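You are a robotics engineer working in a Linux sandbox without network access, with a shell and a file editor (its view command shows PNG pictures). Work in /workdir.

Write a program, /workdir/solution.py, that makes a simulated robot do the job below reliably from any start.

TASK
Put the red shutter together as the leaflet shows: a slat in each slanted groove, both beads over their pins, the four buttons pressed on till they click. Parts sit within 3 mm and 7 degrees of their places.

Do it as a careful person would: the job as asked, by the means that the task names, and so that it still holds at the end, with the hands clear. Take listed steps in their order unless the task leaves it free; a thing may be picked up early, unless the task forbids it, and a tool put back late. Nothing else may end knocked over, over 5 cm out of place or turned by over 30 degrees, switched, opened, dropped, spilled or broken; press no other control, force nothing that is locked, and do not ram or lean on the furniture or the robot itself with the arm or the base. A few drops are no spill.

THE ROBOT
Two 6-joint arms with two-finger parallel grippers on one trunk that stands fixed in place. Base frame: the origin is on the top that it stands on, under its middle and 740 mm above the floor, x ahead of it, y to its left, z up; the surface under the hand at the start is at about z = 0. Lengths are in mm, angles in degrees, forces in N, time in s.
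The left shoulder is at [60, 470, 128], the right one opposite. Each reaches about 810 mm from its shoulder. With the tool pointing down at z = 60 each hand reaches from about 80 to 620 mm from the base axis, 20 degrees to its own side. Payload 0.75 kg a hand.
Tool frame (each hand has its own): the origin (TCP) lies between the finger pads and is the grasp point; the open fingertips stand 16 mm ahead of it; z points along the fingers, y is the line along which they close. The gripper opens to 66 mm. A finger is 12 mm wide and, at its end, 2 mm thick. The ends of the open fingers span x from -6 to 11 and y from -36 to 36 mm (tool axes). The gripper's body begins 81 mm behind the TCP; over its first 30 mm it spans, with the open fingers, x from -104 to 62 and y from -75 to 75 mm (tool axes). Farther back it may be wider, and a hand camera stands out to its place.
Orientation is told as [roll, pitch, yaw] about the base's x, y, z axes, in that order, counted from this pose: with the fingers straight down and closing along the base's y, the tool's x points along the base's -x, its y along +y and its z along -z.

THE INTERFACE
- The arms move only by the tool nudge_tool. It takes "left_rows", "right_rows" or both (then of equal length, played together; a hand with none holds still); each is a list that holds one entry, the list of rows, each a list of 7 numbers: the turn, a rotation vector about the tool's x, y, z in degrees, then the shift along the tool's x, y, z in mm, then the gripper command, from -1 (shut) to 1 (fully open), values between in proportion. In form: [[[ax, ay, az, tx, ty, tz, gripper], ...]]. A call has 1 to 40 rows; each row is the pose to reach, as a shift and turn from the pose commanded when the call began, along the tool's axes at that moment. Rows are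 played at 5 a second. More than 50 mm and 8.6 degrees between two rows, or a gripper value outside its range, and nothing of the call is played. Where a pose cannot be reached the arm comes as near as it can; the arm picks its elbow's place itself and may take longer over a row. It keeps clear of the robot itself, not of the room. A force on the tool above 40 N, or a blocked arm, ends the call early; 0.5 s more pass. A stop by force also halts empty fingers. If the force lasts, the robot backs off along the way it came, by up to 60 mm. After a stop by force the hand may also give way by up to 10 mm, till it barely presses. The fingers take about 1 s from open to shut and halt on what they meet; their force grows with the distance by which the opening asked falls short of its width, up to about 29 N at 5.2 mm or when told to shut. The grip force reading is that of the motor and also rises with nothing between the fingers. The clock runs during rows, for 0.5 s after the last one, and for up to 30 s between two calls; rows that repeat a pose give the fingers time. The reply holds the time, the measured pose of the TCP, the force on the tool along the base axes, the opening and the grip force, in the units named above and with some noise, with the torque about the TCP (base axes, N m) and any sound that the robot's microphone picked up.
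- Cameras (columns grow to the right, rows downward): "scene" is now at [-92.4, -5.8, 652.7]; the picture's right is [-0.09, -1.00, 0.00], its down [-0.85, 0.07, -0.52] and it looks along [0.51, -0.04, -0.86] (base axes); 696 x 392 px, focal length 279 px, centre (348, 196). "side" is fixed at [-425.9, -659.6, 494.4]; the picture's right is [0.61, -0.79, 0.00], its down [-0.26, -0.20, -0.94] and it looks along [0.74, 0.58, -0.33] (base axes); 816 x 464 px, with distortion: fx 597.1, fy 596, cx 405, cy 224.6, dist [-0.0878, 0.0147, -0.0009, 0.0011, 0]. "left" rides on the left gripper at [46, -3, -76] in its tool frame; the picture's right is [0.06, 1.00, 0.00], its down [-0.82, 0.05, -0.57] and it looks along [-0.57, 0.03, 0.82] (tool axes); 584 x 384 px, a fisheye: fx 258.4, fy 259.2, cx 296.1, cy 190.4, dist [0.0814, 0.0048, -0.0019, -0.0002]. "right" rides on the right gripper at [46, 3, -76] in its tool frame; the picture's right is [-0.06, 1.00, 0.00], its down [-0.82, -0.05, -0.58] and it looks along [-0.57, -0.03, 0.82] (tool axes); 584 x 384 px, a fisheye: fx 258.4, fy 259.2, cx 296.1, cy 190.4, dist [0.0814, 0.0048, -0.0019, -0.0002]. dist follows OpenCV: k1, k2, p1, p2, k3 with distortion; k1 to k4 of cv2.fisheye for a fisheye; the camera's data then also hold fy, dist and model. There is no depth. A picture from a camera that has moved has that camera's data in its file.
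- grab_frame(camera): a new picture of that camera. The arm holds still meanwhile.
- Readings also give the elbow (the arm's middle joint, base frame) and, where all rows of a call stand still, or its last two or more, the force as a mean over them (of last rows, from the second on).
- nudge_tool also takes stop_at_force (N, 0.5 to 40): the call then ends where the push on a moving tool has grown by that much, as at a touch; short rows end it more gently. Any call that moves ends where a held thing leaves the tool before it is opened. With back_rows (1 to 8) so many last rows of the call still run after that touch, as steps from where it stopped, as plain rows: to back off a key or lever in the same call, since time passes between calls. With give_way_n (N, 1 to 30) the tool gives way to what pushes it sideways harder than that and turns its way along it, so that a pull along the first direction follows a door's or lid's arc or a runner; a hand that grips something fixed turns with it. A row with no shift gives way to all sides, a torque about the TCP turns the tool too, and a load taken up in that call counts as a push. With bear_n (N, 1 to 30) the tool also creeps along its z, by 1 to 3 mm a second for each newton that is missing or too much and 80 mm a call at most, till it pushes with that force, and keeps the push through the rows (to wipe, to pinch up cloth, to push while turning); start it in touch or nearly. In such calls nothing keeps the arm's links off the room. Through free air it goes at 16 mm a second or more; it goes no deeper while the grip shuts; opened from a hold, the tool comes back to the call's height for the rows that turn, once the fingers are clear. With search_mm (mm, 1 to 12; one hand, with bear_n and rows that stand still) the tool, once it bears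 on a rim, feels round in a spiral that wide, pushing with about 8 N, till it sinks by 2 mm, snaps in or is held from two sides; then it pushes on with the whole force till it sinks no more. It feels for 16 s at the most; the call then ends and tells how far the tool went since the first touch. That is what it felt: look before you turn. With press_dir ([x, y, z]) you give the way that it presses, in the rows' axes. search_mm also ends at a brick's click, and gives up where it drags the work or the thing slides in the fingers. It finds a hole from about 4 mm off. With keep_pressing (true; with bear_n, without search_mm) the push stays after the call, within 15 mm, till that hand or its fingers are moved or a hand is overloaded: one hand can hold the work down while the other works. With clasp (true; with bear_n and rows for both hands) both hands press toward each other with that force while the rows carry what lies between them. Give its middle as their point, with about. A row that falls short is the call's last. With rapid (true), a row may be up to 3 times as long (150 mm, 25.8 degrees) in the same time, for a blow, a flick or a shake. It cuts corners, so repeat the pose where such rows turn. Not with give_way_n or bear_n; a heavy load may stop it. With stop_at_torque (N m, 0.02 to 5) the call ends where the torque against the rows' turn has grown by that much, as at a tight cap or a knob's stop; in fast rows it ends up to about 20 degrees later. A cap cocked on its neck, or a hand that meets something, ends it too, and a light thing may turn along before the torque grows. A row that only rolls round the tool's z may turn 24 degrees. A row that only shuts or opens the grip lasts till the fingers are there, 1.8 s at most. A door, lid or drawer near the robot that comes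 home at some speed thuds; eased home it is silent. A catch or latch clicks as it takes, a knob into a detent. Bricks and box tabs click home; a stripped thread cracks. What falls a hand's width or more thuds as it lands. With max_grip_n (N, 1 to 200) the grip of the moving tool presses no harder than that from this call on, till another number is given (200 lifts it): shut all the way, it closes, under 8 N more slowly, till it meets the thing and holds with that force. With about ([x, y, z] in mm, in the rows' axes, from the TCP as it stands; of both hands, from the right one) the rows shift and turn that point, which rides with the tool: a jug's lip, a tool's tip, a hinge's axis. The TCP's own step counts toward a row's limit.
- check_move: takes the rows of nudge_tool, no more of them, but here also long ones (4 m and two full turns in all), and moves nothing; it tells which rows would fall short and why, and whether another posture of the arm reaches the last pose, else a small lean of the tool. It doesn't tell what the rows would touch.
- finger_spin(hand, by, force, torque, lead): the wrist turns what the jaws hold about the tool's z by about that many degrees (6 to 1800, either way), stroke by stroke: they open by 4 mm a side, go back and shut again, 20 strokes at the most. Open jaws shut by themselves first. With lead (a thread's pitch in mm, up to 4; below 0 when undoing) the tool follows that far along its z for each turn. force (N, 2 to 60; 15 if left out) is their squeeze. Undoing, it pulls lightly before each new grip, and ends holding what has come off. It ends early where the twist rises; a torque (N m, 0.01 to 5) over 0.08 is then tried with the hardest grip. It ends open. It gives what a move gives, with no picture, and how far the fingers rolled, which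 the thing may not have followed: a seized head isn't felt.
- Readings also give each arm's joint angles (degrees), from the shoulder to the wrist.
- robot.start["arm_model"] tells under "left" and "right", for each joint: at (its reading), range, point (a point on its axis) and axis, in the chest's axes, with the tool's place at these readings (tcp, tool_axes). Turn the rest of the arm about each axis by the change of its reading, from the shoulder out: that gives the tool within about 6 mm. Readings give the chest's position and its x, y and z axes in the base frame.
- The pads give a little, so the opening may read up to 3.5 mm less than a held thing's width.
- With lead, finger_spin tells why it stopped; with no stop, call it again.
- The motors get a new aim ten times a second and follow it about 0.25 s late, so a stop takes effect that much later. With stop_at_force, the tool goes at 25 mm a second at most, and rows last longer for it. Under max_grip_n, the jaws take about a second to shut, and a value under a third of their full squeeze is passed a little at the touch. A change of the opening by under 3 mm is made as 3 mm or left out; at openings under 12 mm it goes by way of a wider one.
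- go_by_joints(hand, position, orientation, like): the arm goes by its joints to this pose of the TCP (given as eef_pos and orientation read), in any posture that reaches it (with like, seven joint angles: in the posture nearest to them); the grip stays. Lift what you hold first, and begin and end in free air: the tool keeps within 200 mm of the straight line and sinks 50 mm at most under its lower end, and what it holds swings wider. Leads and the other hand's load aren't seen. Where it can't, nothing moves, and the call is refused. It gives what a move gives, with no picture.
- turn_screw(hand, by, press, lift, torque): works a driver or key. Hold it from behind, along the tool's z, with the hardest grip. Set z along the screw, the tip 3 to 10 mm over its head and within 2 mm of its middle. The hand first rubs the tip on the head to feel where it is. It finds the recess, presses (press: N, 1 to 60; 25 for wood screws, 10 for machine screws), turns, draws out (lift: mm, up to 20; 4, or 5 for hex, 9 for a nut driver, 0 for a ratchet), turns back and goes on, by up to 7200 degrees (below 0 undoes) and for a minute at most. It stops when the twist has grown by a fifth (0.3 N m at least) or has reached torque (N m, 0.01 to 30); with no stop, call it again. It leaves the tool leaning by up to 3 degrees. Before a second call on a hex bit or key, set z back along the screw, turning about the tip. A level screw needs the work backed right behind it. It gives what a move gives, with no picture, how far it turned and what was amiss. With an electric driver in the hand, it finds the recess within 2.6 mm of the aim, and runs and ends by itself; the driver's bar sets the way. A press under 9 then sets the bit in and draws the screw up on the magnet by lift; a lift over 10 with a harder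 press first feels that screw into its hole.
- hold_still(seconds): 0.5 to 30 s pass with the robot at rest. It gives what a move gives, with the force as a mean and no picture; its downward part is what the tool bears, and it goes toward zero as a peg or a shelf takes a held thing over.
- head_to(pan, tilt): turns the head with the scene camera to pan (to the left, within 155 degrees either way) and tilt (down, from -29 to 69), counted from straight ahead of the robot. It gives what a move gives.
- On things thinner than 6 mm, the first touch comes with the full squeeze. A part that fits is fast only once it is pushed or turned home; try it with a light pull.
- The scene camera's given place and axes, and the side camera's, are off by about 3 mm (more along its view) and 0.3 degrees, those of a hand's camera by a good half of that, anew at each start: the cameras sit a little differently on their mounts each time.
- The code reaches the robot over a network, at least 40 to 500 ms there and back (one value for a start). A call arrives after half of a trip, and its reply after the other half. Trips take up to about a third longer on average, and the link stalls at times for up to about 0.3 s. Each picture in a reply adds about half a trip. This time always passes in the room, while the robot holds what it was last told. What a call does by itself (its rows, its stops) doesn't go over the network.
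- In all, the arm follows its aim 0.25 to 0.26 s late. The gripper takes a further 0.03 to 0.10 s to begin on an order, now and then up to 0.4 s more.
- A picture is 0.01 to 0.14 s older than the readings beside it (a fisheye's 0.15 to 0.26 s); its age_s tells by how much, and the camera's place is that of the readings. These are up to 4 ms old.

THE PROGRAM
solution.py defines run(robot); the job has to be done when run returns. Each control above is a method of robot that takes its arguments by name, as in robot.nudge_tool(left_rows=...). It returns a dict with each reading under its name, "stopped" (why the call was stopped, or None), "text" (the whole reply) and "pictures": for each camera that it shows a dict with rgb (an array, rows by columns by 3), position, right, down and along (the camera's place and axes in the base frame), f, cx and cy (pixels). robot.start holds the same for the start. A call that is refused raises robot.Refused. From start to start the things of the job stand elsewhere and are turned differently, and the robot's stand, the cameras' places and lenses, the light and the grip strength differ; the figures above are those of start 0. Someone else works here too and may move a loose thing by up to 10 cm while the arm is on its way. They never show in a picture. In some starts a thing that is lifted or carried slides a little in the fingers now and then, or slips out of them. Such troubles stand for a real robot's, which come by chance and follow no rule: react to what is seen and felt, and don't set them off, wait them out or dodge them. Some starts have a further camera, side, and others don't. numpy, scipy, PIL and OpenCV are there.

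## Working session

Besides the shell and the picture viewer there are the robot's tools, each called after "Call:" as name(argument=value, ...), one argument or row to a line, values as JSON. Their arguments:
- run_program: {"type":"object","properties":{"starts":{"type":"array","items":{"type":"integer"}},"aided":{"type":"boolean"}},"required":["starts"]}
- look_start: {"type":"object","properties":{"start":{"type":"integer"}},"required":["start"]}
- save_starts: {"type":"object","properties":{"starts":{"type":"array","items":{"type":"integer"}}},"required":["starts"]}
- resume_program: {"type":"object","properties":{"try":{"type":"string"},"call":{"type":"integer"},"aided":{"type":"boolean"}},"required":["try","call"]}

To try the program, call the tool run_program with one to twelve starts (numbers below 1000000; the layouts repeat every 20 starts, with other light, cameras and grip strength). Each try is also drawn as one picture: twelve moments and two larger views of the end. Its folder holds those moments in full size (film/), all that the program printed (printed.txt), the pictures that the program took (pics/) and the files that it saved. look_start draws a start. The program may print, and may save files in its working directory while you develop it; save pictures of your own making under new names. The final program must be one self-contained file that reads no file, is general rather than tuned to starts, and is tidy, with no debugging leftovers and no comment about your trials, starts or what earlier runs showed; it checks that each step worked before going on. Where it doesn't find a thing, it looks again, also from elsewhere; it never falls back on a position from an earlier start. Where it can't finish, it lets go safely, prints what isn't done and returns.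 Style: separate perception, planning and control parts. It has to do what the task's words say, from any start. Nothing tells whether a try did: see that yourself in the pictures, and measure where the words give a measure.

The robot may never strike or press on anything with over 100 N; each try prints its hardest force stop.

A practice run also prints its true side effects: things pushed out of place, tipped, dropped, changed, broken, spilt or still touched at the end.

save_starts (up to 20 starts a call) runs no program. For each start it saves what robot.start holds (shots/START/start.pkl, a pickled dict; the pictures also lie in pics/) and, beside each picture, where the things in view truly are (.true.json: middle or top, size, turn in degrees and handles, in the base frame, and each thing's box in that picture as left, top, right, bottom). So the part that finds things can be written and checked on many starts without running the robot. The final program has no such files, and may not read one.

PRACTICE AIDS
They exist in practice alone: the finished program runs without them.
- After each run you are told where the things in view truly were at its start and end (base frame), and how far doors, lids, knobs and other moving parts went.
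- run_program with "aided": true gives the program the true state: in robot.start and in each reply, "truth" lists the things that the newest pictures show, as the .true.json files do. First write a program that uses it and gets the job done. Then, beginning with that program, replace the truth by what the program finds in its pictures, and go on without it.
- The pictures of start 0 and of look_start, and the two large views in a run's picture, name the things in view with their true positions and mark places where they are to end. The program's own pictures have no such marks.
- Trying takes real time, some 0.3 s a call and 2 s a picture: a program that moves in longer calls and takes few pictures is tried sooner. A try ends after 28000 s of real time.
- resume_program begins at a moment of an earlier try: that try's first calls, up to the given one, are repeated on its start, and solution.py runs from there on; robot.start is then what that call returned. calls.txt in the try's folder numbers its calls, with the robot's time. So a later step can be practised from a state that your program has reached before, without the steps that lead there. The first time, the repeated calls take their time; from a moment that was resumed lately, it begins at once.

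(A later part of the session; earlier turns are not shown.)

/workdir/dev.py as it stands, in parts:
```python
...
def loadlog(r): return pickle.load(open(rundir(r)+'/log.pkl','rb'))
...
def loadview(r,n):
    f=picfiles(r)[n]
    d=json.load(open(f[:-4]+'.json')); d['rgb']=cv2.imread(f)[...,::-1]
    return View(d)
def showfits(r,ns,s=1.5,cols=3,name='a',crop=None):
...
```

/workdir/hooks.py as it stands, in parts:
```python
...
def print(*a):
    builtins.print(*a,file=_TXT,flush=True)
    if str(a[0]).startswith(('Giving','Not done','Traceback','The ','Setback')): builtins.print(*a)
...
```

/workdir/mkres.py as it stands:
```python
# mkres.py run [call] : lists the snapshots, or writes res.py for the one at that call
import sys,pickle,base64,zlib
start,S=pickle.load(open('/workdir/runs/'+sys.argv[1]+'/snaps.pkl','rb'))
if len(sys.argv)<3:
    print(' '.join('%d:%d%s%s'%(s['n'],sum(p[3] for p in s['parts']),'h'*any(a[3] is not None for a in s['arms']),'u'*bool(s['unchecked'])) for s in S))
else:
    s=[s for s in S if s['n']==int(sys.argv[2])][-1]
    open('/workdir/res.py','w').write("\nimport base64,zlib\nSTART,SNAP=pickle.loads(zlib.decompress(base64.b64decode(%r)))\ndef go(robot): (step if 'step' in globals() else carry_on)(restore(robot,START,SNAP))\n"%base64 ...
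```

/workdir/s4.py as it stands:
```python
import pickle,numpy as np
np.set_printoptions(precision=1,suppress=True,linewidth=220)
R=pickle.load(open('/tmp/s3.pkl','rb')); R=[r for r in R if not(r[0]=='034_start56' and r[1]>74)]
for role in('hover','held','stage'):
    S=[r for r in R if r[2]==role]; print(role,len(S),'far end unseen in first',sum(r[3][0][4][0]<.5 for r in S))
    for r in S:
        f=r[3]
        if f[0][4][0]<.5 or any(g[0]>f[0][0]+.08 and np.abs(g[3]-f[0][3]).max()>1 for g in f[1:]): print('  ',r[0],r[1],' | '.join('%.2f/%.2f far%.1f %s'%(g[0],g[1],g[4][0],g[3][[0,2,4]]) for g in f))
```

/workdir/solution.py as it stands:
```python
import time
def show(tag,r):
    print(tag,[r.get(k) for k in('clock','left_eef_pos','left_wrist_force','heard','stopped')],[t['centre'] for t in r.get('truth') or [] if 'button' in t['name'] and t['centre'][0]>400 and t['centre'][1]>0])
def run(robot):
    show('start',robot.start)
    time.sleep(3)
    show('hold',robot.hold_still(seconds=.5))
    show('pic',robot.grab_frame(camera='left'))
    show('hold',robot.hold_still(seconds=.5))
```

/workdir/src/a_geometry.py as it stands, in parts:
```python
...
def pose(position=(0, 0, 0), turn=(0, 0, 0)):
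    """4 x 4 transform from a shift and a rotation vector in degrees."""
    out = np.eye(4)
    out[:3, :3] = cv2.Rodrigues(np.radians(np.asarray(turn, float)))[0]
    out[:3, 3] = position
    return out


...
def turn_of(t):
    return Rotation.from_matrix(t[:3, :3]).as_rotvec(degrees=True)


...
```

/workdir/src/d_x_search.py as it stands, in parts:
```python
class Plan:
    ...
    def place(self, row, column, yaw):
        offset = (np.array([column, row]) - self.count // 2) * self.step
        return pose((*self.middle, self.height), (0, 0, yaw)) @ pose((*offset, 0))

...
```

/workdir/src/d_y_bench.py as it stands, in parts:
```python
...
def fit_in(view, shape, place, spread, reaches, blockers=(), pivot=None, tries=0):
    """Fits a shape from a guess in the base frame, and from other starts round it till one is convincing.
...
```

```bash
cd /workdir; cat src/*.py > solution.py; cmp solution.py bak/solution_clean_038.py && echo same; cp -r src bak/src_038; python3 s1.py; python3 s4.py
```

```text
same
030 113 miss 5 above x -0.05 0.43 stage1 [ 0.16  0.12 31.1 ] [0.64 0.41 0.75] drift 0.22 0.67
   good stage 2 [ 0.2   0.1  18.15 -0.02  0.01 -0.  ] [0.76 0.4  0.63 0.18 0.4  0.1 ] h pct [18.   19.1  19.56 20.4 ]
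   030_start40 right -10.0 False - a [-0.1 -0.8] ('p39', [0.9, -0.5, 32.5, -2.3])
   030_start40 left 156.0 True -6.4 a [ 0.2 -0.7] ('p75', [0.5, -0.2, 32.9, -0.0]) ('p76', [0.4, -0.3, 20.4, 0.2])
   030_start41 right -76.0 False - a [-0.1 -0. ] ('p28', [1.4, -0.0, 32.1, 0.9]) ('p29', [2.4, 0.6, 24.5, 0.6])
   030_start41 right -76.0 True -1.0 a [ 0.1 -0. ] ('p32', [2.9, 0.5, 31.4, 0.3]) ('p33', [3.8, -0.4, 19.1, 0.4])
   030_start45 right -76.0 False - a [-1.7  0.2] ('p28', [-1.5, 0.9, 32.4, 3.3])
   030_start48 right -43.0 False - a [0.4 0.2] ('p32', [0.7, 0.2, 31.2, -1.1]) ('p33', [2.4, 1.4, 26.0, -10.8])
   030_start48 right -10.0 False - a [ 0.4 -0.2] ('p44', [2.3, 0.7, 33.8, -0.3]) ('p45', [2.5, 1.7, 22.9, -4.6])
034 121 miss 14 above x -0.1 0.53 stage1 [ 0.14  0.19 31.13] [0.62 0.57 0.77] drift 0.24 0.85
   good stage 2 [ 0.24  0.16 18.03  0.02 -0.01 -0.01] [0.52 0.49 0.69 0.16 0.36 0.11] h pct [18.1  18.74 19.08 20.5 ]
   034_start56 left 122.0 True -1.0 a [0.2 0.5] ('p70', [-0.6, 0.0, 29.8, -0.2]) ('p71', [0.8, 0.7, 20.5, -0.6])
   034_start56 left 156.0 False - a [0.3 0.8] ('p77', [1.7, 1.4, 31.1, -0.2])
   034_start56 left 156.0 False - a [-0.3 -0.2] ('p80', [2.6, 0.7, 31.8, 0.1])
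   034_start56 left 156.0 False - a [ 0.5 -0.6] ('p83', [1.0, 1.5, 31.8, -0.1])
   034_start56 left 156.0 False - a [-0.4 -0.4] ('p88', [0.8, 1.7, 32.5, -0.1])
   034_start56 left 156.0 False - a [-0.4  0.3] ('p91', [0.0, 1.1, 32.5, 0.1])
   034_start56 left 156.0 False - a [ 0.1 -0.6] ('p94', [0.0, 0.4, 32.2, -0.1])
   034_start56 left 156.0 False - a [0.  0.1] ('p99', [1.2, 1.2, 32.5, -0.1])
   034_start56 left 156.0 False - a [ 0.  -0.3] ('p102', [-0.3, 1.1, 31.7, 0.0])
   034_start56 left 156.0 False - a [-0.  -0.1] ('p105', [0.7, 1.4, 32.6, -0.2])
   034_start56 left 156.0 False - a [-0.1 -0.8] ('p110', [-1.0, 1.6, 33.9, -0.0])
   034_start56 left 156.0 False - a [ 0.2 -1. ] ('p113', [-0.1, 1.3, 31.5, 0.1])
   034_start56 left 156.0 False - a [-0.4 -0.1] ('p116', [-0.6, 1.1, 30.8, 0.2])
   034_start56 left 156.0 False - a [0.3 1. ] ('p121', [-0.2, 1.4, 32.4, 0.1])
   034_start56 left 156.0 False - a [0.2 0.6] ('p124', [1.0, 1.5, 32.4, 0.3])
039 57 miss 4 above x -0.02 0.42 stage1 [ 0.4   0.37 31.55] [0.67 0.59 0.99] drift 0.42 0.7
   good stage 2 [ 0.19  0.25 18.23  0.05  0.02 -0.  ] [0.48 0.41 0.67 0.16 0.38 0.11] h pct [18.2  19.   19.29 20.6 ]
   039_start66 right -108.0 False - a [1.  0.2] ('p21', [2.4, 0.4, 33.8, -1.1]) ('p22', [3.3, 1.5, 22.5, -4.9])
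   039_start66 right -108.0 False - a [1.1 0.1] ('p25', [1.8, 0.5, 32.4, 0.3]) ('p26', [2.5, 2.0, 24.8, -11.4])
   039_start66 right -76.0 True None a [-0.1 -0.1] ('p37', [1.4, 0.7, 33.9, -1.0]) ('p38', [1.8, 1.8, 21.5, -0.8])
   039_start66 right 156.0 False - a [0.4 1. ] ('p88', [0.9, 1.5, 33.7, -0.2]) ('p89', [0.6, 1.1, 19.1, -0.3])
   039_start67 left 156.0 True -0.9 a [ 0.1 -0.7] ('p75', [0.1, -0.2, 30.7, 0.2]) ('p76', [0.6, -0.1, 20.6, 2.2])
   039_start69 right 122.0 False - a [0.1 0.1] ('p68', [3.2, 3.3, 36.3, -1.7])
hover 278 far end unseen in first 6
   030_start45 29 0.69/0.77 far0.3 [ 0.5 -6.5  0.8] | 0.88/0.89 far1.0 [ 1.1 -6.   3.9]
   030_start48 46 0.69/0.93 far0.0 [ 0.1  0.5 -0. ] | 0.75/0.82 far0.5 [ 1.3  8.  -4. ]
   030_start50 57 0.83/0.84 far1.0 [-1.9 -5.4  0.8] | 0.95/0.95 far1.0 [-1.8 -2.1  3.4]
   034_start55 36 0.83/0.84 far1.0 [-0.2 -4.2  0.3] | 0.96/0.96 far1.0 [-0.3 -1.3  2.6]
   034_start57 31 0.69/0.86 far0.2 [ 0.2 -1.3  0. ] | 0.90/0.91 far1.0 [0.8 1.5 6.5]
   039_start66 23 0.67/0.91 far0.0 [ 0.1 -0.7 -1.9] | 0.86/0.87 far0.8 [ 0.9  5.6 -7.7]
   039_start66 52 0.81/0.89 far1.0 [ 4.8  0.2 -0. ] | 0.92/0.92 far1.0 [1.7 3.5 1.5]
   039_start66 90 0.65/0.87 far0.0 [-1.  -5.7  0.8] | 0.98/0.98 far1.0 [ 0.1 -4.3 -7.4]
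   039_start70 38 0.48/0.00 far0.3 [1.9 6.1 1. ] | 0.68/0.72 far0.2 [ -2.5 -13.    5.9]
held 277 far end unseen in first 6
   030_start40 38 0.68/0.93 far0.0 [ 0.1  0.6 -0.6] | 0.90/0.91 far1.0 [ 0.6  1.7 -2.9] | 0.95/0.95 far1.0 [ 0.1  5.2 -0.2]
   030_start41 27 0.65/0.00 far0.5 [-0.3  0.7 -0.7] | 0.65/0.90 far0.0 [ 1.3 -2.1  6. ] | 0.74/0.77 far0.5 [ 0.6 -2.8 -3.7]
   030_start43 20 0.68/0.91 far0.0 [0.8 0.3 0.1] | 0.91/0.94 far1.0 [ 1.6  1.9 -3.3]
   030_start47 47 0.67/0.90 far0.0 [3.6 0.1 1.2] | 0.90/0.91 far1.0 [ 1.3  1.6 -2.8]
   030_start48 47 0.68/0.91 far0.0 [-0.1  0.6 -0.6] | 0.84/0.84 far1.0 [ 0.4  3.2 -5.1] | 0.89/0.90 far1.0 [ 0.6  4.9 -3.6]
   030_start51 31 0.88/0.89 far0.4 [ 0.1 -0.4  0.5] | 0.92/0.94 far1.0 [ 0.2 -0.5  0.8]
   034_start61 28 0.63/0.92 far0.0 [-0.4  0.   1.1] | 0.58/0.85 far0.0 [ 0.1 -1.8  5.1] | 0.71/0.80 far0.5 [ 0.9 -3.8 -7.1]
   039_start71 33 0.81/0.90 far0.6 [ 0.6 -0.1 -0.4] | 0.96/0.96 far1.0 [ 0.6 -0.7  1.2]
stage 551 far end unseen in first 21
   030_start41 22 0.63/0.88 far0.0 [ 0.4 -0.9  0.8] | 0.66/0.92 far0.0 [ 0.9 -2.1  2.4] | 0.69/0.75 far0.5 [ 1.2  1.5 -7.1]
   030_start41 23 0.72/0.85 far0.3 [-0.2  0.7 -0.8] | 0.73/0.85 far0.3 [-0.2  0.5 -1. ] | 0.72/0.85 far0.3 [-0.2 -1.8 -2.8]
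   030_start41 28 0.66/0.88 far0.0 [0.1 0.  1. ] | 0.93/0.93 far1.0 [-1.4  2.9 -4.4]
   030_start41 29 0.66/0.89 far0.0 [ 0.4 -0.9  0.7] | 0.89/0.89 far1.0 [-1.2  3.1 -4.6] | 0.89/0.89 far1.0 [-1.3  2.2 -5.3]
   030_start43 21 0.68/0.93 far0.0 [ 0.5  0.9 -1.8] | 0.93/0.93 far1.0 [ 0.8  1.8 -3.1]
   030_start45 28 0.65/0.00 far0.8 [-11.7  -0.3   0.2] | 0.82/0.92 far0.8 [-1.5 -1.5  3.3] | 0.83/0.91 far0.8 [-1.4 -1.3  3.6]
   030_start45 57 0.77/0.90 far0.6 [ 1.3  0.1 -0.2] | 0.94/0.94 far1.0 [ 0.3 -1.5  2.6]
   030_start45 58 0.71/0.84 far0.5 [-1.4  0.1  0.9] | 0.88/0.88 far1.0 [-0.8 -1.7  2.8] | 0.87/0.87 far1.0 [-1.2 -3.4  1.3]
   030_start46 73 0.63/0.00 far0.7 [ 7.5 -0.   0.2] | 0.89/0.89 far1.0 [ 0.1 -3.3  5.2] | 0.96/0.96 far1.0 [0.5 1.7 9.1]
   030_start47 48 0.67/0.90 far0.0 [-2.2 -0.  -0.1] | 0.88/0.89 far1.0 [-2.5  2.  -3.4] | 0.85/0.85 far1.0 [-2.8  3.2 -2.6]
   030_start47 49 0.68/0.90 far0.0 [ 0.8 -0.4  1.4] | 0.89/0.89 far1.0 [ 0.   1.9 -3.3] | 0.89/0.89 far1.0 [-0.3  3.2 -2.5]
   030_start48 32 0.66/0.88 far0.0 [-0.8 -0.3 -0.7] | 0.94/0.94 far1.0 [ 0.1  3.  -4.4]
   030_start48 33 0.55/0.00 far0.0 [-0.7  0.3  0. ] | 0.87/0.87 far1.0 [  0.8   5.8 -10.5] | 0.93/0.93 far1.0 [ 0.8  8.1 -8.5]
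   030_start48 44 0.69/0.93 far0.0 [-0.5 -0.  -0. ] | 0.90/0.91 far1.0 [ 0.3  1.8 -3.2]
   030_start48 45 0.61/0.00 far0.0 [-0.5  0.1 -0.1] | 0.66/0.89 far0.0 [ 0.3  2.7 -4.3] | 0.87/0.87 far1.0 [ 0.8  7.8 -8.2]
   030_start48 48 0.66/0.89 far0.0 [ 0.1  0.4 -0.5] | 0.87/0.87 far1.0 [ 0.6  2.8 -4.4] | 0.87/0.87 far1.0 [ 0.6  3.  -4.2]
   030_start48 49 0.64/0.85 far0.0 [ 0.2  0.8 -1.9] | 0.89/0.89 far1.0 [ 0.5  2.2 -4.1] | 0.88/0.88 far1.0 [ 0.5  2.4 -3.9]
   034_start61 23 0.66/0.93 far0.0 [-0.2  0.1  1. ] | 0.66/0.93 far0.0 [ 0.1  1.1 -0.4] | 0.66/0.92 far0.0 [-0.1  1.2  0.4]
   034_start61 24 0.69/0.84 far0.2 [ 0.5  0.9 -1.9] | 0.71/0.76 far0.2 [ 0.8  2.  -3.4] | 0.72/0.76 far0.2 [ 1.1  0.1 -4.9]
   039_start66 21 0.69/0.93 far0.0 [-0.3  0.6 -0.6] | 0.91/0.91 far1.0 [ 0.3  1.8 -3.3]
   039_start66 22 0.59/0.79 far0.0 [-0.9 -0.8  0.7] | 0.70/0.94 far0.0 [ 0.2  2.  -4.3] | 0.92/0.92 far1.0 [ 0.7  7.3 -7.8]
   039_start66 25 0.70/0.93 far0.0 [-0.5 -0.8  0.7] | 0.90/0.90 far1.0 [ 0.1  1.9 -3.5]
   039_start66 26 0.56/0.00 far0.0 [-0.1  0.6 -0.1] | 0.88/0.88 far1.0 [  0.4   5.8 -11. ] | 0.89/0.89 far1.0 [ 1.1  8.6 -8.3]
   039_start66 37 0.70/0.93 far0.0 [-0.3  0.6 -0.7] | 0.92/0.92 far1.0 [ 0.3  1.9 -3.2]
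   039_start66 38 0.64/0.85 far0.0 [-0.7  0.3  0. ] | 0.80/0.82 far1.0 [ 0.8  4.7 -8.8] | 0.93/0.94 far1.0 [ 0.7  6.2 -7.5]
```

```bash
cd /workdir; cat src/f_planning.py | sed -n 1,139p; sed -n 60,150p src/e_kinematics.py
```

```text
class Blocked(Exception):
    """A step cannot be done from here."""


class GiveUp(Exception):
    """The job cannot be finished."""


def rod(a, b, width):
    along = unit(b - a)
    across = unit(np.cross(along, X if abs(along[2]) > 0.9 else Z))
    axes = np.array([along, across, np.cross(along, across)]).T
    return Box(from_axes(axes, (a + b) / 2), (norm(b - a), width, width))


HAND_BODY = [Box.between((-27, -76, -97), (27, 76, -68)),        # the fingers' rail, in the tool's axes
             Box.between((27, -9, -92), (62, 9, -68)),           # the camera
             Box.between((-104, -24, -142), (-27, 24, -90)),     # the bracket across from it
             Box.between((-40, -34, -230), (32, 34, -97))]       # the wrist


def finger_slices(opening, marks):
    """The fingers are wedges: for each, blocks between these distances from its tip."""
    return [Box.between((-4 - 0.42 * min(far, 58), s * opening / 2, 16 - near),
                        (8 + 0.48 * min(far, 58), s * (opening / 2 + min(2 + 0.43 * far, 25)), 16 - far))
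            for s in (1, -1) for near, far in marks]


@functools.lru_cache(maxsize=None)
def hand_points(opening):
    slices = finger_slices(opening, [(s, s) for s in (0, 5, 10, 15, 21, 28, 36, 46, 58, 72)])
    return np.vstack([block.surface(16) for block in HAND_BODY + slices])


def arm_blocks(chain, q, opening):
    tool, _, points = chain.frames(q)
    hand = HAND_BODY + finger_slices(opening, ((0, 8), (8, 20), (20, 38), (38, 84)))
    return [rod(points[1], points[2], 90), rod(points[2], points[4], 70)] + [block.moved(tool) for block in hand]


def pillar(foot, width, height):
    return [Box(pose(foot + Z * height / 2, (0, 0, yaw)), (width, 0.27 * width, height)) for yaw in range(0, 180, 30)]


def robot_feet(chains):
    """What the camera post and the arms stand on."""
    blocks = pillar(np.zeros(3), 104, 55) + [Box.between((-40, -40, 55), (40, 40, 115))]
    for chain in chains:
        foot = chain.shoulder * [1, 1, 0]
        blocks += pillar(foot, 204, 10) + pillar(foot, 132, 82) + pillar(foot, 110, 170)
        blocks.append(Box.between(foot + (-200, -55, 0), foot + (-60, 55, 62)))
    return blocks


class Space:
    """The room as one arm has to mind it, with this opening and this load (a block in the tool's axes)."""

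    def __init__(self, chain, blocks, opening, load=None):
        self.chain = chain
        self.points = hand_points(round(opening))
        self.load = np.empty((0, 3)) if load is None else load.surface(12)
        self.back = np.array([inv(block.place) for block in blocks])
        self.half = np.array([block.half for block in blocks])

    def room(self, points, most=45.0):
        """How far these points are from the nearest block."""
        middle = points.mean(0)
        reach = np.linalg.norm(points - middle, axis=1).max() + most
        near = box_distance(self.back[:, :3, :3] @ middle + self.back[:, :3, 3], self.half) < reach
        local = points @ self.back[near, :3, :3].transpose(0, 2, 1) + self.back[near, None, :3, 3]
        return box_distance(local, self.half[near, None]).min(initial=most)

    def clearance(self, q, with_load=True):
        tool, _, joints = self.chain.frames(q)
        points = apply(tool, np.vstack([self.points, self.load]) if with_load else self.points)
        forearm = joints[2] + np.linspace(0, 1, 9)[:, None] * (joints[4] - joints[2])
        upper = rod(joints[1], joints[2], 80)
        least = min(points[:, 2].min(), self.room(points), self.room(forearm, 77) - 32, upper.distance(points).min())
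        return min(least, self.leeway(q)) if norm(tool[:3, 3] - self.chain.shoulder) < 300 else least

    def leeway(self, q):
        """How far the hand is from the ring round the arm's foot that the robot keeps it out of."""
        x, y, z = (apply(self.chain.as_read.forward(q), hand_points(66)) - self.chain.shoulder * [1, 1, 0]).T
        return box_distance(np.c_[np.hypot(x, y), z - 64], np.array([110, 22])).min()

    def allows(self, tool, clearance, ease=4.0, with_load=True):
        """The posture for this pose if it is easy and clear enough, else None."""
        q = self.chain.posture(tool)
        return q if q is not None and self.chain.ease(q) >= ease and self.clearance(q, with_load) >= clearance else None

    def line(self, q, target):
        """Postures along the straight way from q to a pose, or None."""
        path, least = [q], min(1, self.chain.ease(q) - 1)
        for tool in steps_between(self.chain.forward(q), target, 14, 3):
            q = self.chain.solve(tool, q)
            if q is None or self.chain.ease(q) < least or np.abs(q - path[-1]).max() > 20:
                return None
            path.append(q)
        return path

    @staticmethod
    def swing(a, b):
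        return list(np.linspace(a, b, 2 + int(np.abs(b - a).max() / 2)))

    def is_clear(self, path, ends, margin=16.0):
        """Whether the path keeps the margin, or near the route's ends at least as much room as they have."""
        places, needed = np.array([self.chain.forward(q)[:3, 3] for q in path]), margin
        for end in ends:
            apart = np.linalg.norm(places - self.chain.forward(end)[:3, 3], axis=1)
            needed = np.minimum(needed, self.clearance(end) - 1.5 + 0.2 * np.maximum(apart - 25, 0))
        return all(self.clearance(q) >= least for q, least in zip(path, needed))

    def exits(self, q):
        """Ways out of a posture into freer air: none, or upward and toward the shoulder."""
        yield [q]
        tool = self.chain.forward(q)
        inward = unit((self.chain.shoulder - tool[:3, 3]) * [1, 1, 0])
        for up, back in ((35, 0), (70, 0), (35, 50), (70, 60), (130, 30), (130, 120), (200, 100),
                         (60, -80), (150, -100)):
            path = self.line(q, shifted(tool, Z * up + inward * back))
            if path and self.is_clear(path, [q]):
                yield path

    def route(self, q, goal, by_way_of):
        """A clear path between two postures."""
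        direct = self.line(q, self.chain.forward(goal))
        if direct and np.abs(direct[-1] - goal).max() < 5 and self.is_clear(direct, [q, goal]):
            return direct
        pairs = sorted(((a, b[::-1]) for b in list(self.exits(goal)) for a in list(self.exits(q))),
                       key=lambda pair: len(pair[0]) + len(pair[1]))
        for middle in [[]] + [[posture] for posture in by_way_of]:
            for out, into in pairs:
                stops = [out[-1]] + middle + [into[0]]
                across = [p for a, b in zip(stops, stops[1:]) for p in self.swing(a, b)]
                if self.is_clear(across, [q, goal]):
                    return out + across + into
        raise Blocked("no clear way for the arm")
            return None
        q = np.r_[self.home[:3] + self.fold(wrist) - self.home_fold, 0, 0, 0]
        straight, axes, _ = self.frames(q - self.offsets)
        signs = np.sign([axes[3] @ straight[:3, 2], axes[4] @ straight[:3, 1], axes[5] @ straight[:3, 2]])
        turn = Rotation.from_matrix(straight[:3, :3].T @ target[:3, :3] @ turned((0, 1e-3, 0))[:3, :3])
        q[3:] = turn.as_euler("ZYZ", degrees=True) * signs
        if q[4] < 0:
            q[3:] = q[3] + 180, -q[4], q[5] + 180
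        return self.solve(target, (q - self.offsets + 180) % 360 - 180)

    def solve(self, target, q):
        """Joint angles near q that give this pose, or None."""
        q, scale = np.array(q, float), np.array([1, 1, 1, 4, 4, 4.0])
        for _ in range(25):
            tool, jacobian = self.jacobian(q)
            error = gap(tool, target) * scale
            if norm(error) < 0.01:
                return q
            jacobian = jacobian * scale[:, None]
            step = np.linalg.solve(jacobian.T @ jacobian + 0.02 * np.eye(6), jacobian.T @ error)
            q += step * min(1, 15 / np.abs(step).max())
        return None

    def ease(self, q):
        """Degrees to the nearest joint limit, stretched elbow or straight wrist."""
        return min((q - self.limits[:, 0]).min(), (self.limits[:, 1] - q).min(),
                   q[2] - self.home[2] + self.home_fold[2] - 12, q[4] - 12)

    def loads(self, q):
        """Roughly the torque of the arm's weight about each joint, in N m."""
        tool, axes, points = self.frames(q)
        masses = [(1, 0.8, 0.3 * points[1] + 0.7 * points[2]), (2, 0.6, 0.5 * (points[2] + points[4])),
                  (4, 0.9, 0.5 * (points[4] + tool[:3, 3]))]
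        out = np.zeros(6)
        for last, mass, place in masses:
            arms = np.cross(place - points[:last + 1], -Z * mass * 9.81e-3)
            out[:last + 1] += (arms * axes[:last + 1]).sum(1)
        return out


class Calibration:
    """How the arms truly stand against their readings, and where the frame is: learnt from the hands' pictures."""

    ARM_SPREAD = [2.5] * 6 + [1.5, 1.5, 2, 0.2, 0.2, 0.2] + [1.2, 1.2, 1.2, 0.2, 0.2, 0.01]
    SPREAD = np.array(ARM_SPREAD * 2 + [5, 5, 0.4, 0.03, 0.03, 0.5])
    FLOOR = np.diag([0.35] * 3 + [0.07] * 3) ** 2

    def __init__(self, arms, frame):
        self.arms, self.first_frame = arms, frame
        self.values, self.sightings = np.zeros(len(self.SPREAD)), []

    def chain(self, arm, values):
        return arm.model.corrected(values[18 * self.arms.index(arm):][:18])

    def frame(self, values=None):
        return nudged(self.first_frame, (self.values if values is None else values)[-6:])

    def count(self, arm):
        return sum(sighting[0] is arm for sighting in self.sightings)

    def learn_grip(self, arm, seen):
        """A gripped part, seen at this pose from the camera, lies midway between the fingers."""
        self.learn(arm, lambda values: (self.chain(arm, values).mount @ seen)[1:2, 3] / 0.3)

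    def learn_frame(self, arm, joints, fit):
        weight = np.linalg.inv(np.linalg.cholesky(fit.covariance + self.FLOOR))

        def misfit(values):
            chain = self.chain(arm, values)
            off = inv(chain.forward(joints) @ chain.mount) @ self.frame(values) @ inv(fit.seen)
            return weight @ np.r_[off[:3, 3], turn_of(off)]

        self.learn(arm, misfit)

    def learn(self, arm, misfit):
        self.sightings.append([arm, misfit, None])
        young = self.count(arm) < 5
        for _ in range(3):
            information, pull = np.diag(self.SPREAD ** -2), self.values / self.SPREAD ** 2
            for sighting in self.sightings:
                errors = sighting[1](self.values)
                fresh = young and sighting[0] is arm
                if fresh or sighting[2] is None:
                    steps = 0.01 * np.eye(len(self.values))
                    sighting[2] = np.stack([sighting[1](self.values + step) - errors for step in steps], 1) / 0.01
                trust = 1 if fresh else 1 / (1 + errors @ errors / 60)
                information = information + trust * sighting[2].T @ sighting[2]
                pull = pull + trust * sighting[2].T @ errors
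            self.values = self.values - np.linalg.solve(information, pull)
        for each in self.arms:
            each.chain = self.chain(each, self.values)
```

```bash
cd /workdir; grep -c "seated None" runs/03[0-9]_*/log.txt | grep -v ":0"; grep -h "seated" runs/03[049]_*/log.txt | wc -l;  grep -c "offered NOFIT" runs/03[0-9]_*/log.txt | grep -v ":0"; grep -h "offered" runs/03[049]_*/log.txt | wc -l; grep -n -B12 -A12 "p39 seated" runs/039_start66/log.txt; python3 mkres.py 039_start66; python3 -c "
from dev import *
showfits('039_start66',[38,39,40,41],1.2,2)"
```

```text
runs/039_start66/log.txt:4
284
runs/034_start56/log.txt:8
runs/036_start56/log.txt:2
143
32-   p31 stage [ 1.4  0.5 32.5  0.  -0.6  0.2] F [1.3, 0.6, 3.3] d [-0.  -0.  -0.3 -0.  -0.4 -0. ] 82/0.96 
33-   p32 stage [ 0.6 -0.  17.4 -0.1 -0.2  0.1] F [-4.2, -2.8, 1.3] d [-0.  0. -0.  0. -0.  0.] 72/0.90 
34-   last [ 0.6 -0.  17.4 -0.1 -0.2  0.1] F [-4.2, -2.8, 1.3]
35-   p33 seated -0.8 459/0.98 64/0.98
36-c119 p33 TAKE slat [ 380. -393.   24.] -> [  0. -76.  32.] right 0 t=306
37-   p35 held d [ 0.1 -0.1 -0.6 -0.  -0.  -0.1] 85/0.95 
38-   stand d -0.9 calls 2 F [-2.0, -3.8, 8.0]
39-   p36 held d [ 0.2  0.1  0.5 -0.   0.7 -0. ] 81/0.94/0.95 
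40-   above [-0.1 -0.1 47.8  0.   0.1  0.1] right
41-   p37 stage [ 1.4  0.7 33.9  0.3 -1.   0.3] F [0.4, 0.0, 3.5] d [ 0.3  0.1 -0.6 -0.2 -0.7 -0.1] 70/0.70/0.93 
42-   p38 stage [ 1.8  1.8 21.5 -0.2 -0.8  1. ] F [-4.1, -3.8, 4.0] d [ 0.7 -0.  -0.3  0.3  0.  -0.3] 63/0.64/0.85 64/0.80/0.82 80/0.93/0.94 
43-   last [ 1.8  1.8 21.5 -0.2 -0.8  1. ] F [-4.1, -3.8, 4.0]
44:   p39 seated None 422/0.93 46/0.38/0.00 61/0.62/0.00
45-   p40 seated 37.2 476/0.93 51/0.56/0.00 40/0.61/0.72
46-   push 5.0 [386.4, -167.8, 55.5] [-3.6, -1.3, 0.8]
47-   push 10.0 [377.3, -159.9, 49.2] [-1.8, -1.9, 2.3]
48-Setback: a slat had to be pushed home.
49-   p41 seated None 428/0.90 6/0.17/0.00 8/0.19/0.00
50-   p42 seated None 458/0.89 5/0.21/0.00 12/0.26/0.00
51-   p43 seated None 387/0.87 5/0.21/0.00 8/0.19/0.00
52-c161 p43 TAKE slat [ 370. -325.   24.] -> [  0. -43.  32.] right 0 t=386
53-   p45 held d [ 0.3 -0.1  0.1 -0.  -0.  -0.1] 78/0.90/0.92 
54-   stand d -1.3 calls 2 F [-4.6, -6.2, 7.6]
55-   p46 held d [ 0.1  0.1  0.4 -0.   0.5  0. ] 77/0.90/0.92 
56-   above [ 1.5  0.8 47.7  0.2 -0.2 -0.3] right
47:0 54:0h 71:0h 88:0h 96:0h 103:0h 117:1u 119:1 125:1h 141:2u 152:2u 161:2 167:2h 184:3u 186:3 194:3h 202:3h 221:4u 223:4 229:4h 242:5u 244:5 251:5h 259:5h 274:6u 276:6 283:6h 291:6h 304:7u 306:7 314:7h 322:7h 335:8u 337:8 344:8h 352:8h
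```

View /workdir/v/a.png

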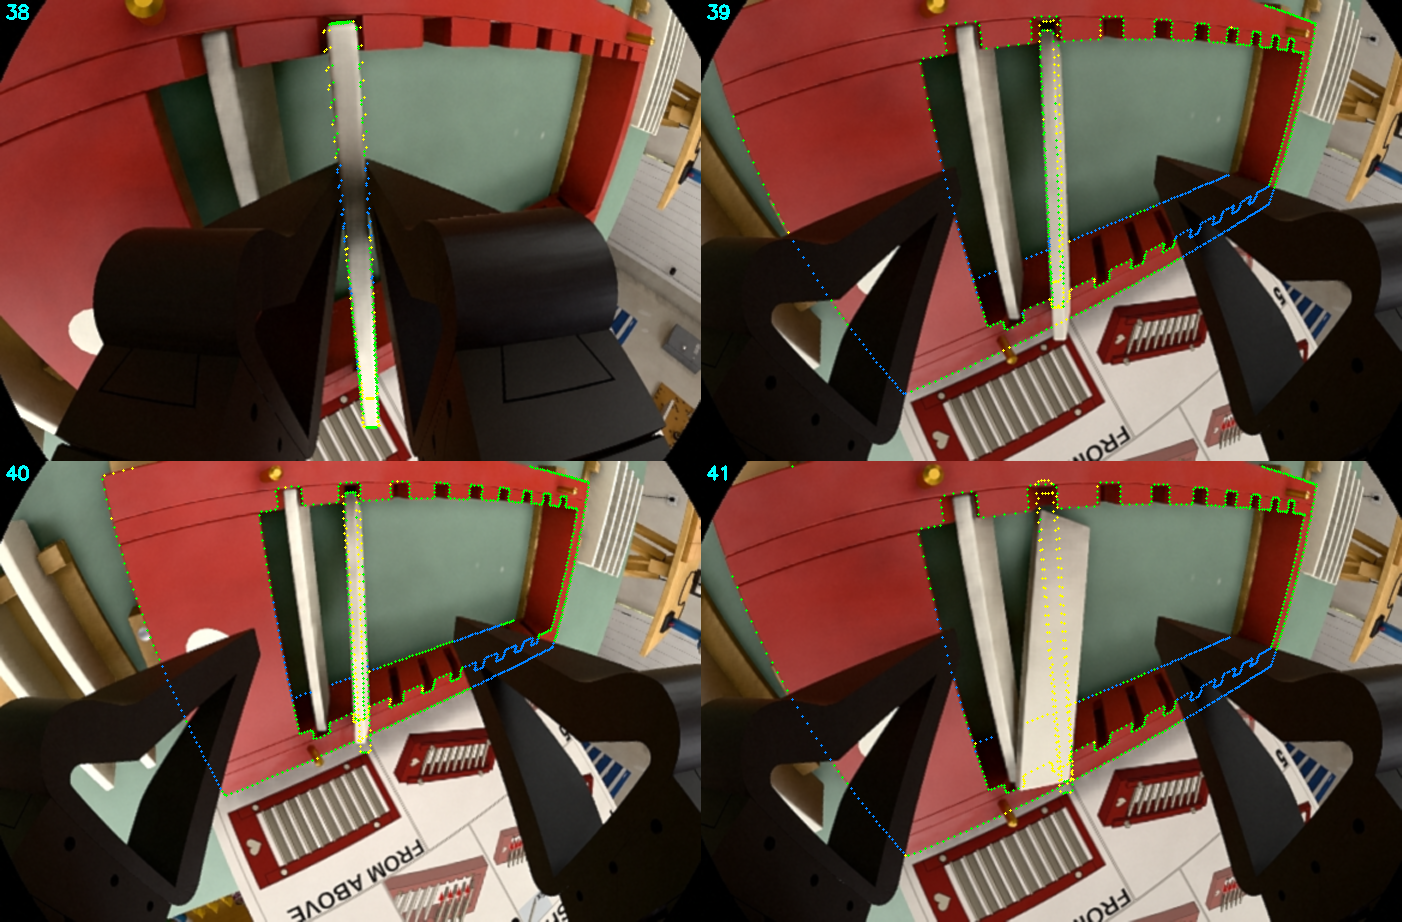

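```bash
cd /workdir; cat > t62.py <<'E'
from dev import *
r='039_start66'; L=loadlog(r); ims=[]
for n in (39,40):
    l=[l for l in L if l[0]=='fit' and l[1]==n and l[3]=='SEATED_SLAT_SHAPE'][0]
    v=loadview(r,n); v.place=l[12]; bl=[Box(v.place@a,b) for a,b in l[8]]; T=l[-1]
    for s in (1,-1):
      for dx,dz,an in ((4,18,13),(8,18,14),(0,14,10)):
        g=T@pose((s*dx,0,dz),(0,-s*an,0))
        for sp in ([3,1,4,2,2,0.5],[4,2,6,4,3,1]):
            f=fit_in(v,SEATED_SLAT_SHAPE,g,sp,(14,10,7,5,3,2),bl,None,24); d=inv(T)@f.place
            print(n,s,dx,dz,an,sp,f.count,round(f.share,2),round(f.fair,2),d[:3,3].round(1),turn_of(d).round(1))
E
python3 t62.py
```

```text
39 1 4 18 13 [3, 1, 4, 2, 2, 0.5] 59 0.77 0.9 [ 9.2 -2.5 17.3] [-7.4 -8.  -1.2]
39 1 4 18 13 [4, 2, 6, 4, 3, 1] 56 0.74 0.86 [ 6.1 -1.7 12.1] [ -4.1 -16.3  -1.1]
39 1 8 18 14 [3, 1, 4, 2, 2, 0.5] 56 0.74 0.86 [ 6.2  0.2 13.8] [  1.7 -14.   -0.3]
39 1 8 18 14 [4, 2, 6, 4, 3, 1] 56 0.75 0.93 [12.7 -4.7 16.9] [-14.   -6.2  -1.6]
39 1 0 14 10 [3, 1, 4, 2, 2, 0.5] 58 0.81 0.96 [ 9.4 -0.2 15.1] [  0.3 -10.2  -0.6]
39 1 0 14 10 [4, 2, 6, 4, 3, 1] 56 0.71 0.0 [ 6.  -0.1 16.9] [  0.2 -10.6  -0.7]
39 -1 4 18 13 [3, 1, 4, 2, 2, 0.5] 51 0.49 0.0 [-0.9 -0.4 18.7] [-1.5 11.  -1.3]
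39 -1 4 18 13 [4, 2, 6, 4, 3, 1] 45 0.6 0.72 [ 9.   2.2 28.2] [1.4 1.9 0.4]
39 -1 8 18 14 [3, 1, 4, 2, 2, 0.5] 45 0.52 0.0 [ 3.8  1.7 22.8] [-0.4  8.6  0.6]
39 -1 8 18 14 [4, 2, 6, 4, 3, 1] 45 0.53 0.0 [-4.7 -2.1 12.3] [-13.   21.5   3.1]
39 -1 0 14 10 [3, 1, 4, 2, 2, 0.5] 54 0.57 0.0 [ 4.1 -0.5 15.3] [-1.3  8.2 -1.2]
39 -1 0 14 10 [4, 2, 6, 4, 3, 1] 60 0.61 0.0 [ 5.8  1.4 21.1] [ 4.3  4.4 -1.5]
40 1 4 18 13 [3, 1, 4, 2, 2, 0.5] 61 0.82 0.94 [ 6.2  0.4 12.1] [  2.2 -13.4  -0.1]
40 1 4 18 13 [4, 2, 6, 4, 3, 1] 61 0.82 0.94 [ 6.3  1.  11.7] [  4.  -13.8   0.1]
40 1 8 18 14 [3, 1, 4, 2, 2, 0.5] 62 0.82 0.95 [ 6.1  0.1 12.2] [  1.8 -13.6  -0.1]
40 1 8 18 14 [4, 2, 6, 4, 3, 1] 61 0.81 0.93 [ 6.2  0.6 12. ] [  3.4 -13.6   0. ]
40 1 0 14 10 [3, 1, 4, 2, 2, 0.5] 61 0.81 0.95 [ 6.  -0.2 14.7] [  0.2 -10.3  -0.4]
40 1 0 14 10 [4, 2, 6, 4, 3, 1] 64 0.83 0.96 [ 6.1 -0.2 14.6] [  0.2 -10.2  -0.5]
40 -1 4 18 13 [3, 1, 4, 2, 2, 0.5] 61 0.6 0.0 [ 2.9 -1.5  7.6] [-3.8 11.4 -0.8]
40 -1 4 18 13 [4, 2, 6, 4, 3, 1] 48 0.67 0.81 [10.3  2.4 31.1] [1.3 2.2 0.3]
40 -1 8 18 14 [3, 1, 4, 2, 2, 0.5] 59 0.6 0.0 [-1.3  1.  21.6] [ 2.5 11.4 -1.6]
40 -1 8 18 14 [4, 2, 6, 4, 3, 1] 61 0.6 0.0 [-2.1 -0.8 20.4] [-3.3 12.6 -1. ]
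40 -1 0 14 10 [3, 1, 4, 2, 2, 0.5] 56 0.61 0.0 [ 0.8 -0.6 14. ] [-1.3  7.6 -0.9]
40 -1 0 14 10 [4, 2, 6, 4, 3, 1] 60 0.76 0.79 [ 1.8 -0.8 34. ] [-5.1  5.5 -0.9]
```

```bash
cd /workdir; grep -B3 "not in the fingers" runs/0[2-4]*/log.txt | cut -c1-210 | head -70; grep -l "not in the fingers" runs/*/printed.txt
```

```text
runs/021_start15/log.txt-  [126] nudge_tool  
runs/021_start15/log.txt-c126 p35  PASS
runs/021_start15/log.txt-  [127] nudge_tool stopped in row 1 (left hand): the held thing left the tool; the commanded pose is now the measured one 
runs/021_start15/log.txt:Setback: a slat is not in the fingers.
--
runs/024_start21/log.txt-   p45 seated [ 0.4 -0.1 -0.7  0.   0.4 -0. ] 379/0.96 70/0.98
runs/024_start21/log.txt-c147 p45 TAKE slat [359. 278.  24.] -> [ 0. 56. 32.] left 0 t=348
runs/024_start21/log.txt-  [153] nudge_tool stopped in row 9 (left hand): the held thing left the tool; the commanded pose is now the measured one 
runs/024_start21/log.txt:Setback: a slat is not in the fingers.
--
runs/024_start25/log.txt-c55 p21 look slat [ 253. -386.    0.] lacking 0
runs/024_start25/log.txt-c55 p21 TAKE slat [ 273. -380.   24.] -> [   0. -108.   32.] right 0 t=165
runs/024_start25/log.txt-  [61] nudge_tool stopped in row 7 (right hand): the held thing left the tool; the commanded pose is now the measured one 
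runs/024_start25/log.txt:Setback: a slat is not in the fingers.
--
runs/024_start25/log.txt-   p72 held d [-0.1 -0.   0.  -0.   0.  -0. ] 59/0.76 
runs/024_start25/log.txt-c248 p72 TAKE slat [ 460. -400.   18.] -> [  0. -10.  32.] right 0 t=628
runs/024_start25/log.txt-  [253] nudge_tool stopped in row 9 (right hand): the held thing left the tool; the commanded pose is now the measured one 
runs/024_start25/log.txt:Setback: a slat is not in the fingers.
--
runs/024_start28/log.txt-   p32 seated [ 0.3 -0.4 -1.2  0.1 -0.  -0.1] 442/0.97 59/0.95
runs/024_start28/log.txt-c96 p32 TAKE slat [ 459. -363.   24.] -> [  0. -10.  32.] right 0 t=236
runs/024_start28/log.txt-  [101] nudge_tool stopped in row 8 (right hand): the held thing left the tool; the commanded pose is now the measured one 
runs/024_start28/log.txt:Setback: a slat is not in the fingers.
--
runs/024_start33/log.txt-   p28 seated [ 0.5 -0.2 -1.   0.1  0.3 -0. ] 431/0.95 59/0.81
runs/024_start33/log.txt-c78 p28 TAKE slat [ 460. -358.   24.] -> [  0. -43.  32.] right 0 t=195
runs/024_start33/log.txt-  [83] nudge_tool stopped in row 8 (right hand): the held thing left the tool; the commanded pose is now the measured one 
runs/024_start33/log.txt:Setback: a slat is not in the fingers.
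--
runs/027_start37/log.txt-DROP ('slat', 0)
runs/027_start37/log.txt:Setback: a slat is not in the fingers.
--
runs/027_start37/log.txt-   p7 seated -1.5 480/0.94 71/0.98
runs/027_start37/log.txt-c41 p7 TAKE slat [ 429. -431.   24.] -> [  0. -76.  32.] right 0 t=254
runs/027_start37/log.txt-DROP ('slat', 1)
runs/027_start37/log.txt:Setback: a slat is not in the fingers.
--
runs/027_start37/log.txt-   p14 seated -0.3 459/0.96 77/0.97
runs/027_start37/log.txt-c70 p14 TAKE slat [ 451. -401.   24.] -> [  0. -43.  32.] right 0 t=326
runs/027_start37/log.txt-DROP ('slat', 2)
runs/027_start37/log.txt:Setback: a slat is not in the fingers.
--
runs/027_start37/log.txt-   MISS
runs/027_start37/log.txt-Setback: a slat missed its seat.
runs/027_start37/log.txt-  [171] nudge_tool stopped in row 7 (right hand): the held thing left the tool; the commanded pose is now the measured one 
runs/027_start37/log.txt:Setback: a slat is not in the fingers.
--
runs/027_start37/log.txt-   p54 seated -1.1 412/0.93 71/0.95
runs/027_start37/log.txt-c258 p54 TAKE slat [468. 312.  24.] -> [ 0. 23. 32.] left 0 t=981
runs/027_start37/log.txt-DROP ('slat', 4)
runs/027_start37/log.txt:Setback: a slat is not in the fingers.
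--
runs/027_start37/log.txt-   p62 seated -1.0 373/0.93 73/0.97
runs/027_start37/log.txt-c295 p62 TAKE slat [487. 213.  24.] -> [ 0. 56. 32.] left 0 t=1088
runs/027_start37/log.txt-DROP ('slat', 5)
runs/027_start37/log.txt:Setback: a slat is not in the fingers.
--
runs/028_start37/log.txt-DROP ('slat', 0)
runs/028_start37/log.txt:Setback: a slat is not in the fingers.
--
runs/028_start37/log.txt-   p6 seated -1.0 488/0.94 68/0.93
runs/028_start37/log.txt-c26 p6 TAKE slat [ 429. -431.   24.] -> [  0. -76.  32.] right 0 t=181
runs/028_start37/log.txt-DROP ('slat', 1)
runs/028_start37/log.txt:Setback: a slat is not in the fingers.
--
runs/028_start37/log.txt-   p14 seated -0.5 456/0.97 79/0.98
runs/028_start37/log.txt-c57 p14 TAKE slat [ 450. -401.   24.] -> [  0. -43.  32.] right 0 t=262
runs/028_start37/log.txt-DROP ('slat', 2)
runs/028_start37/log.txt:Setback: a slat is not in the fingers.
runs/015_start4/printed.txt
runs/016_start4/printed.txt
runs/021_start15/printed.txt
runs/021_start5/printed.txt
runs/024_start21/printed.txt
runs/024_start25/printed.txt
runs/024_start28/printed.txt
runs/024_start33/printed.txt
runs/027_start37/printed.txt
runs/028_start37/printed.txt
runs/029_start37/printed.txt
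runs/030_start40/printed.txt
runs/030_start46/printed.txt
runs/034_start52/printed.txt
runs/034_start56/printed.txt
runs/038_start66/printed.txt
runs/038_start70/printed.txt
runs/038_start71/printed.txt
runs/038_start74/printed.txt
runs/039_start70/printed.txt
runs/039_start71/printed.txt
```

```bash
cd /workdir; for r in 030_start40 030_start46 034_start52 034_start56 039_start70 039_start71; do echo == $r; grep -B5 -A5 "not in the fingers" runs/$r/log.txt | cut -c1-170; done
```

```text
== 030_start40
   p76 stage [ 0.4 -0.3 20.4 -0.5  0.2  0.1] F [5.7, -8.2, -1.3] d [-0.1 -0.1 -0.4  0.2  0.2  0.1] 61/0.87 52/0.77/0.00 53/0.77/0.00 
   last [ 0.4 -0.3 20.4 -0.5  0.2  0.1] F [5.7, -8.2, -1.3]
   p77 seated -6.4 241/0.90 44/0.96
c286 p77 TAKE bead [190.  45.  17.] -> [86.  0. 56.] left 0 t=604
  [291] nudge_tool stopped in row 7 (left hand): the held thing left the tool; the commanded pose is now the measured one 
Setback: a bead is not in the fingers.
c294 p79 look bead [189.  44.   0.] lacking 0
c294 p79 TAKE bead [188.  48.  17.] -> [86.  0. 56.] left 0 t=622
  [299] nudge_tool stopped in row 6 (left hand): the held thing left the tool; the commanded pose is now the measured one 
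Setback: a bead is not in the fingers.
c302 p81 look bead [188.  48.   0.] lacking 0
c302 p81 TAKE bead [240.  45.  17.] -> [86.  0. 56.] left 0 t=641
   p83 held d [-0.6 -0.6 -1.2 -0.   0.1  0.4] 203/0.92 204/0.92 184/0.80 185/0.82 179/0.79 174/0.73 
   above [-0.4 -0.1 26.7 -0.1  0.1  0.1] left
   p84 stage [ 0.2 -0.4 11.8 -0.2  0.2  0.1] F [-1.3, 0.8, 1.6] d [ 0.3  0.1  0.4 -0.  -0.  -0.1] 176/0.82 174/0.81 175/0.82 169/0.77 164/0.77 166/0.69 
== 030_start46
   p23 stage [ 0.1  0.4 17.8  0.2 -0.2 -0.2] F [0.4, -0.1, 3.2] d [-0.2  0.   0.   0.   0.   0. ] 74/0.91 
   last [ 0.1  0.4 17.8  0.2 -0.2 -0.2] F [0.4, -0.1, 3.2]
   p24 seated -0.6 451/0.96 59/0.80/0.83 59/0.80/0.82
c67 p24 TAKE slat [ 375. -361.   24.] -> [  0. -76.  32.] right 0 t=199
  [72] nudge_tool stopped in row 9 (right hand): the held thing left the tool; the commanded pose is now the measured one 
Setback: a slat is not in the fingers.
c75 p26 look slat flat slat [ 373. -350.    0.] lacking 0
c75 p26 TAKE slat [ 381. -433.   30.] -> [  0. -76.  32.] right 0 t=214
   p28 held d [-0.4  0.1  0.2 -0.  -0.1  0. ] 83/0.94/0.95 
   stand d 2.8 calls 4 F [-8.0, -8.4, 13.0]
   p29 held d [-0.2 -0.1  0.6 -0.   0.8  0.1] 80/0.92/0.93 
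--
   p31 stage [ 0.1  0.1 17.5  0.1 -0.   0. ] F [-4.3, -3.9, -0.4] d [-0.3  0.1 -0.   0.  -0.1 -0.1] 83/0.94 
   last [ 0.1  0.1 17.5  0.1 -0.   0. ] F [-4.3, -3.9, -0.4]
   p32 seated -0.7 457/0.96 72/0.90 73/0.91
c96 p32 TAKE slat [ 369. -358.   24.] -> [  0. -43.  32.] right 0 t=261
  [103] nudge_tool stopped in row 8 (right hand): the held thing left the tool; the commanded pose is now the measured one 
Setback: a slat is not in the fingers.
c106 p35 look slat flat slat [ 372. -365.    0.] lacking 0
c106 p35 TAKE slat [ 380. -404.   24.] -> [  0. -43.  32.] right 0 t=276
   p37 held d [-0.1 -0.  -0.5 -0.   0.1  0. ] 74/0.88/0.89 78/0.91/0.92 
   stand d -1.0 calls 4 F [-0.8, -3.0, 11.6]
   p38 held d [-0.  -0.   0.4  0.   0.5  0. ] 74/0.89/0.90 
== 034_start52
   p40 stage [ 0.2  1.2 18.3  0.1 -0.1 -0.1] F [-2.0, -2.8, 2.8] d [-0.  -0.1  0.  -0.  -0.   0. ] 77/0.92 
   last [ 0.2  1.2 18.3  0.1 -0.1 -0.1] F [-2.0, -2.8, 2.8]
   p41 seated -0.7 426/0.97 48/0.84 45/0.81
c150 p41 TAKE slat [297. 206.  24.] -> [ 0. 23. 32.] left 0 t=344
  [157] nudge_tool stopped in row 7 (left hand): the held thing left the tool; the commanded pose is now the measured one 
Setback: a slat is not in the fingers.
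c160 p43 look slat flat slat [297. 206.   0.] lacking 0
c160 p43 TAKE slat [292. 240.  24.] -> [ 0. 23. 32.] left 0 t=363
c166 p44  PASS
   p45 offered [ 1.3  0.4 -0.6 -0.   0.1 -0.2] 98/0.97/0.99
   p46 held d [ 2.9 -0.  -2.9 -0.  -0.2 -0. ] 78/0.92/0.92 
== 034_start56
   p42 stage [ 0.1 -0.4 17.4 -0.1  0.  -0. ] F [-4.3, -5.9, 1.2] d [-0.   0.   0.  -0.   0.  -0.1] 79/0.94 
   last [ 0.1 -0.4 17.4 -0.1  0.  -0. ] F [-4.3, -5.9, 1.2]
   p43 seated -0.6 417/0.97 64/0.94
c141 p43 TAKE slat [456. 407.  24.] -> [ 0. 23. 32.] left 0 t=341
  [148] nudge_tool stopped in row 8 (left hand): the held thing left the tool; the commanded pose is now the measured one 
Setback: a slat is not in the fingers.
c151 p45 look slat flat slat [455. 406.   0.] lacking 0
c151 p45 TAKE slat [455. 373.  24.] -> [ 0. 23. 32.] left 0 t=363
c157 p46  PASS
   p47 offered [-1.6 -1.   0.2  0.   0.  -0.2] 101/0.99
   p48 held d [-0.7 -0.1 -1.2 -0.  -0.   0. ] 80/0.92/0.94 
== 039_start70
   p27 stage [ 0.3  1.  19.   0.1 -0.4 -0.1] F [-1.6, -2.5, 3.9] d [ 0.  -0.  -0.1  0.  -0.1  0. ] 80/0.94 
   last [ 0.3  1.  19.   0.1 -0.4 -0.1] F [-1.6, -2.5, 3.9]
   p28 seated -0.2 443/0.97 61/0.91
c89 p28 TAKE slat [ 421. -321.   24.] -> [  0. -43.  32.] right 0 t=207
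  [95] nudge_tool stopped in row 8 (right hand): the held thing left the tool; the commanded pose is now the measured one 
Setback: a slat is not in the fingers.
c98 p30 look slat flat slat [ 420. -320.    0.] lacking 0
c98 p30 TAKE slat [ 418. -355.   24.] -> [  0. -43.  32.] right 0 t=222
   p32 held d [ 0.5 -0.  -0.3 -0.   0.1 -0. ] 81/0.92/0.93 
   stand d -0.4 calls 2 F [-3.7, -6.1, 8.9]
   p33 held d [ 0.1  0.1  0.3  0.   0.5 -0. ] 76/0.89/0.91 
== 039_start71
   p27 stage [ 0.3  0.1 18.9  0.3  0.1 -0.1] F [-4.3, -3.7, 1.7] d [ 0. -0. -0. -0. -0. -0.] 80/0.93 
   last [ 0.3  0.1 18.9  0.3  0.1 -0.1] F [-4.3, -3.7, 1.7]
   p28 seated -0.9 448/0.98 67/0.95
c88 p28 TAKE slat [ 397. -361.   24.] -> [  0. -43.  32.] right 0 t=203
  [94] nudge_tool stopped in row 7 (right hand): the held thing left the tool; the commanded pose is now the measured one 
Setback: a slat is not in the fingers.
c97 p30 look slat flat slat [ 398. -361.    0.] lacking 0
c97 p30 TAKE slat [ 403. -328.   24.] -> [  0. -43.  32.] right 0 t=217
   p32 held d [ 0.6  0.   5.9 -0.2  0.7  0.1] 75/0.88/0.88 71/0.72/0.89 
   stand d -5.9 calls 3 F [-0.4, -3.1, 8.3]
   p33 held d [-0.6  0.1  0.1  0.1 -0.4 -0.4] 75/0.81/0.90 84/0.96/0.96 86/0.96/0.97 
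```

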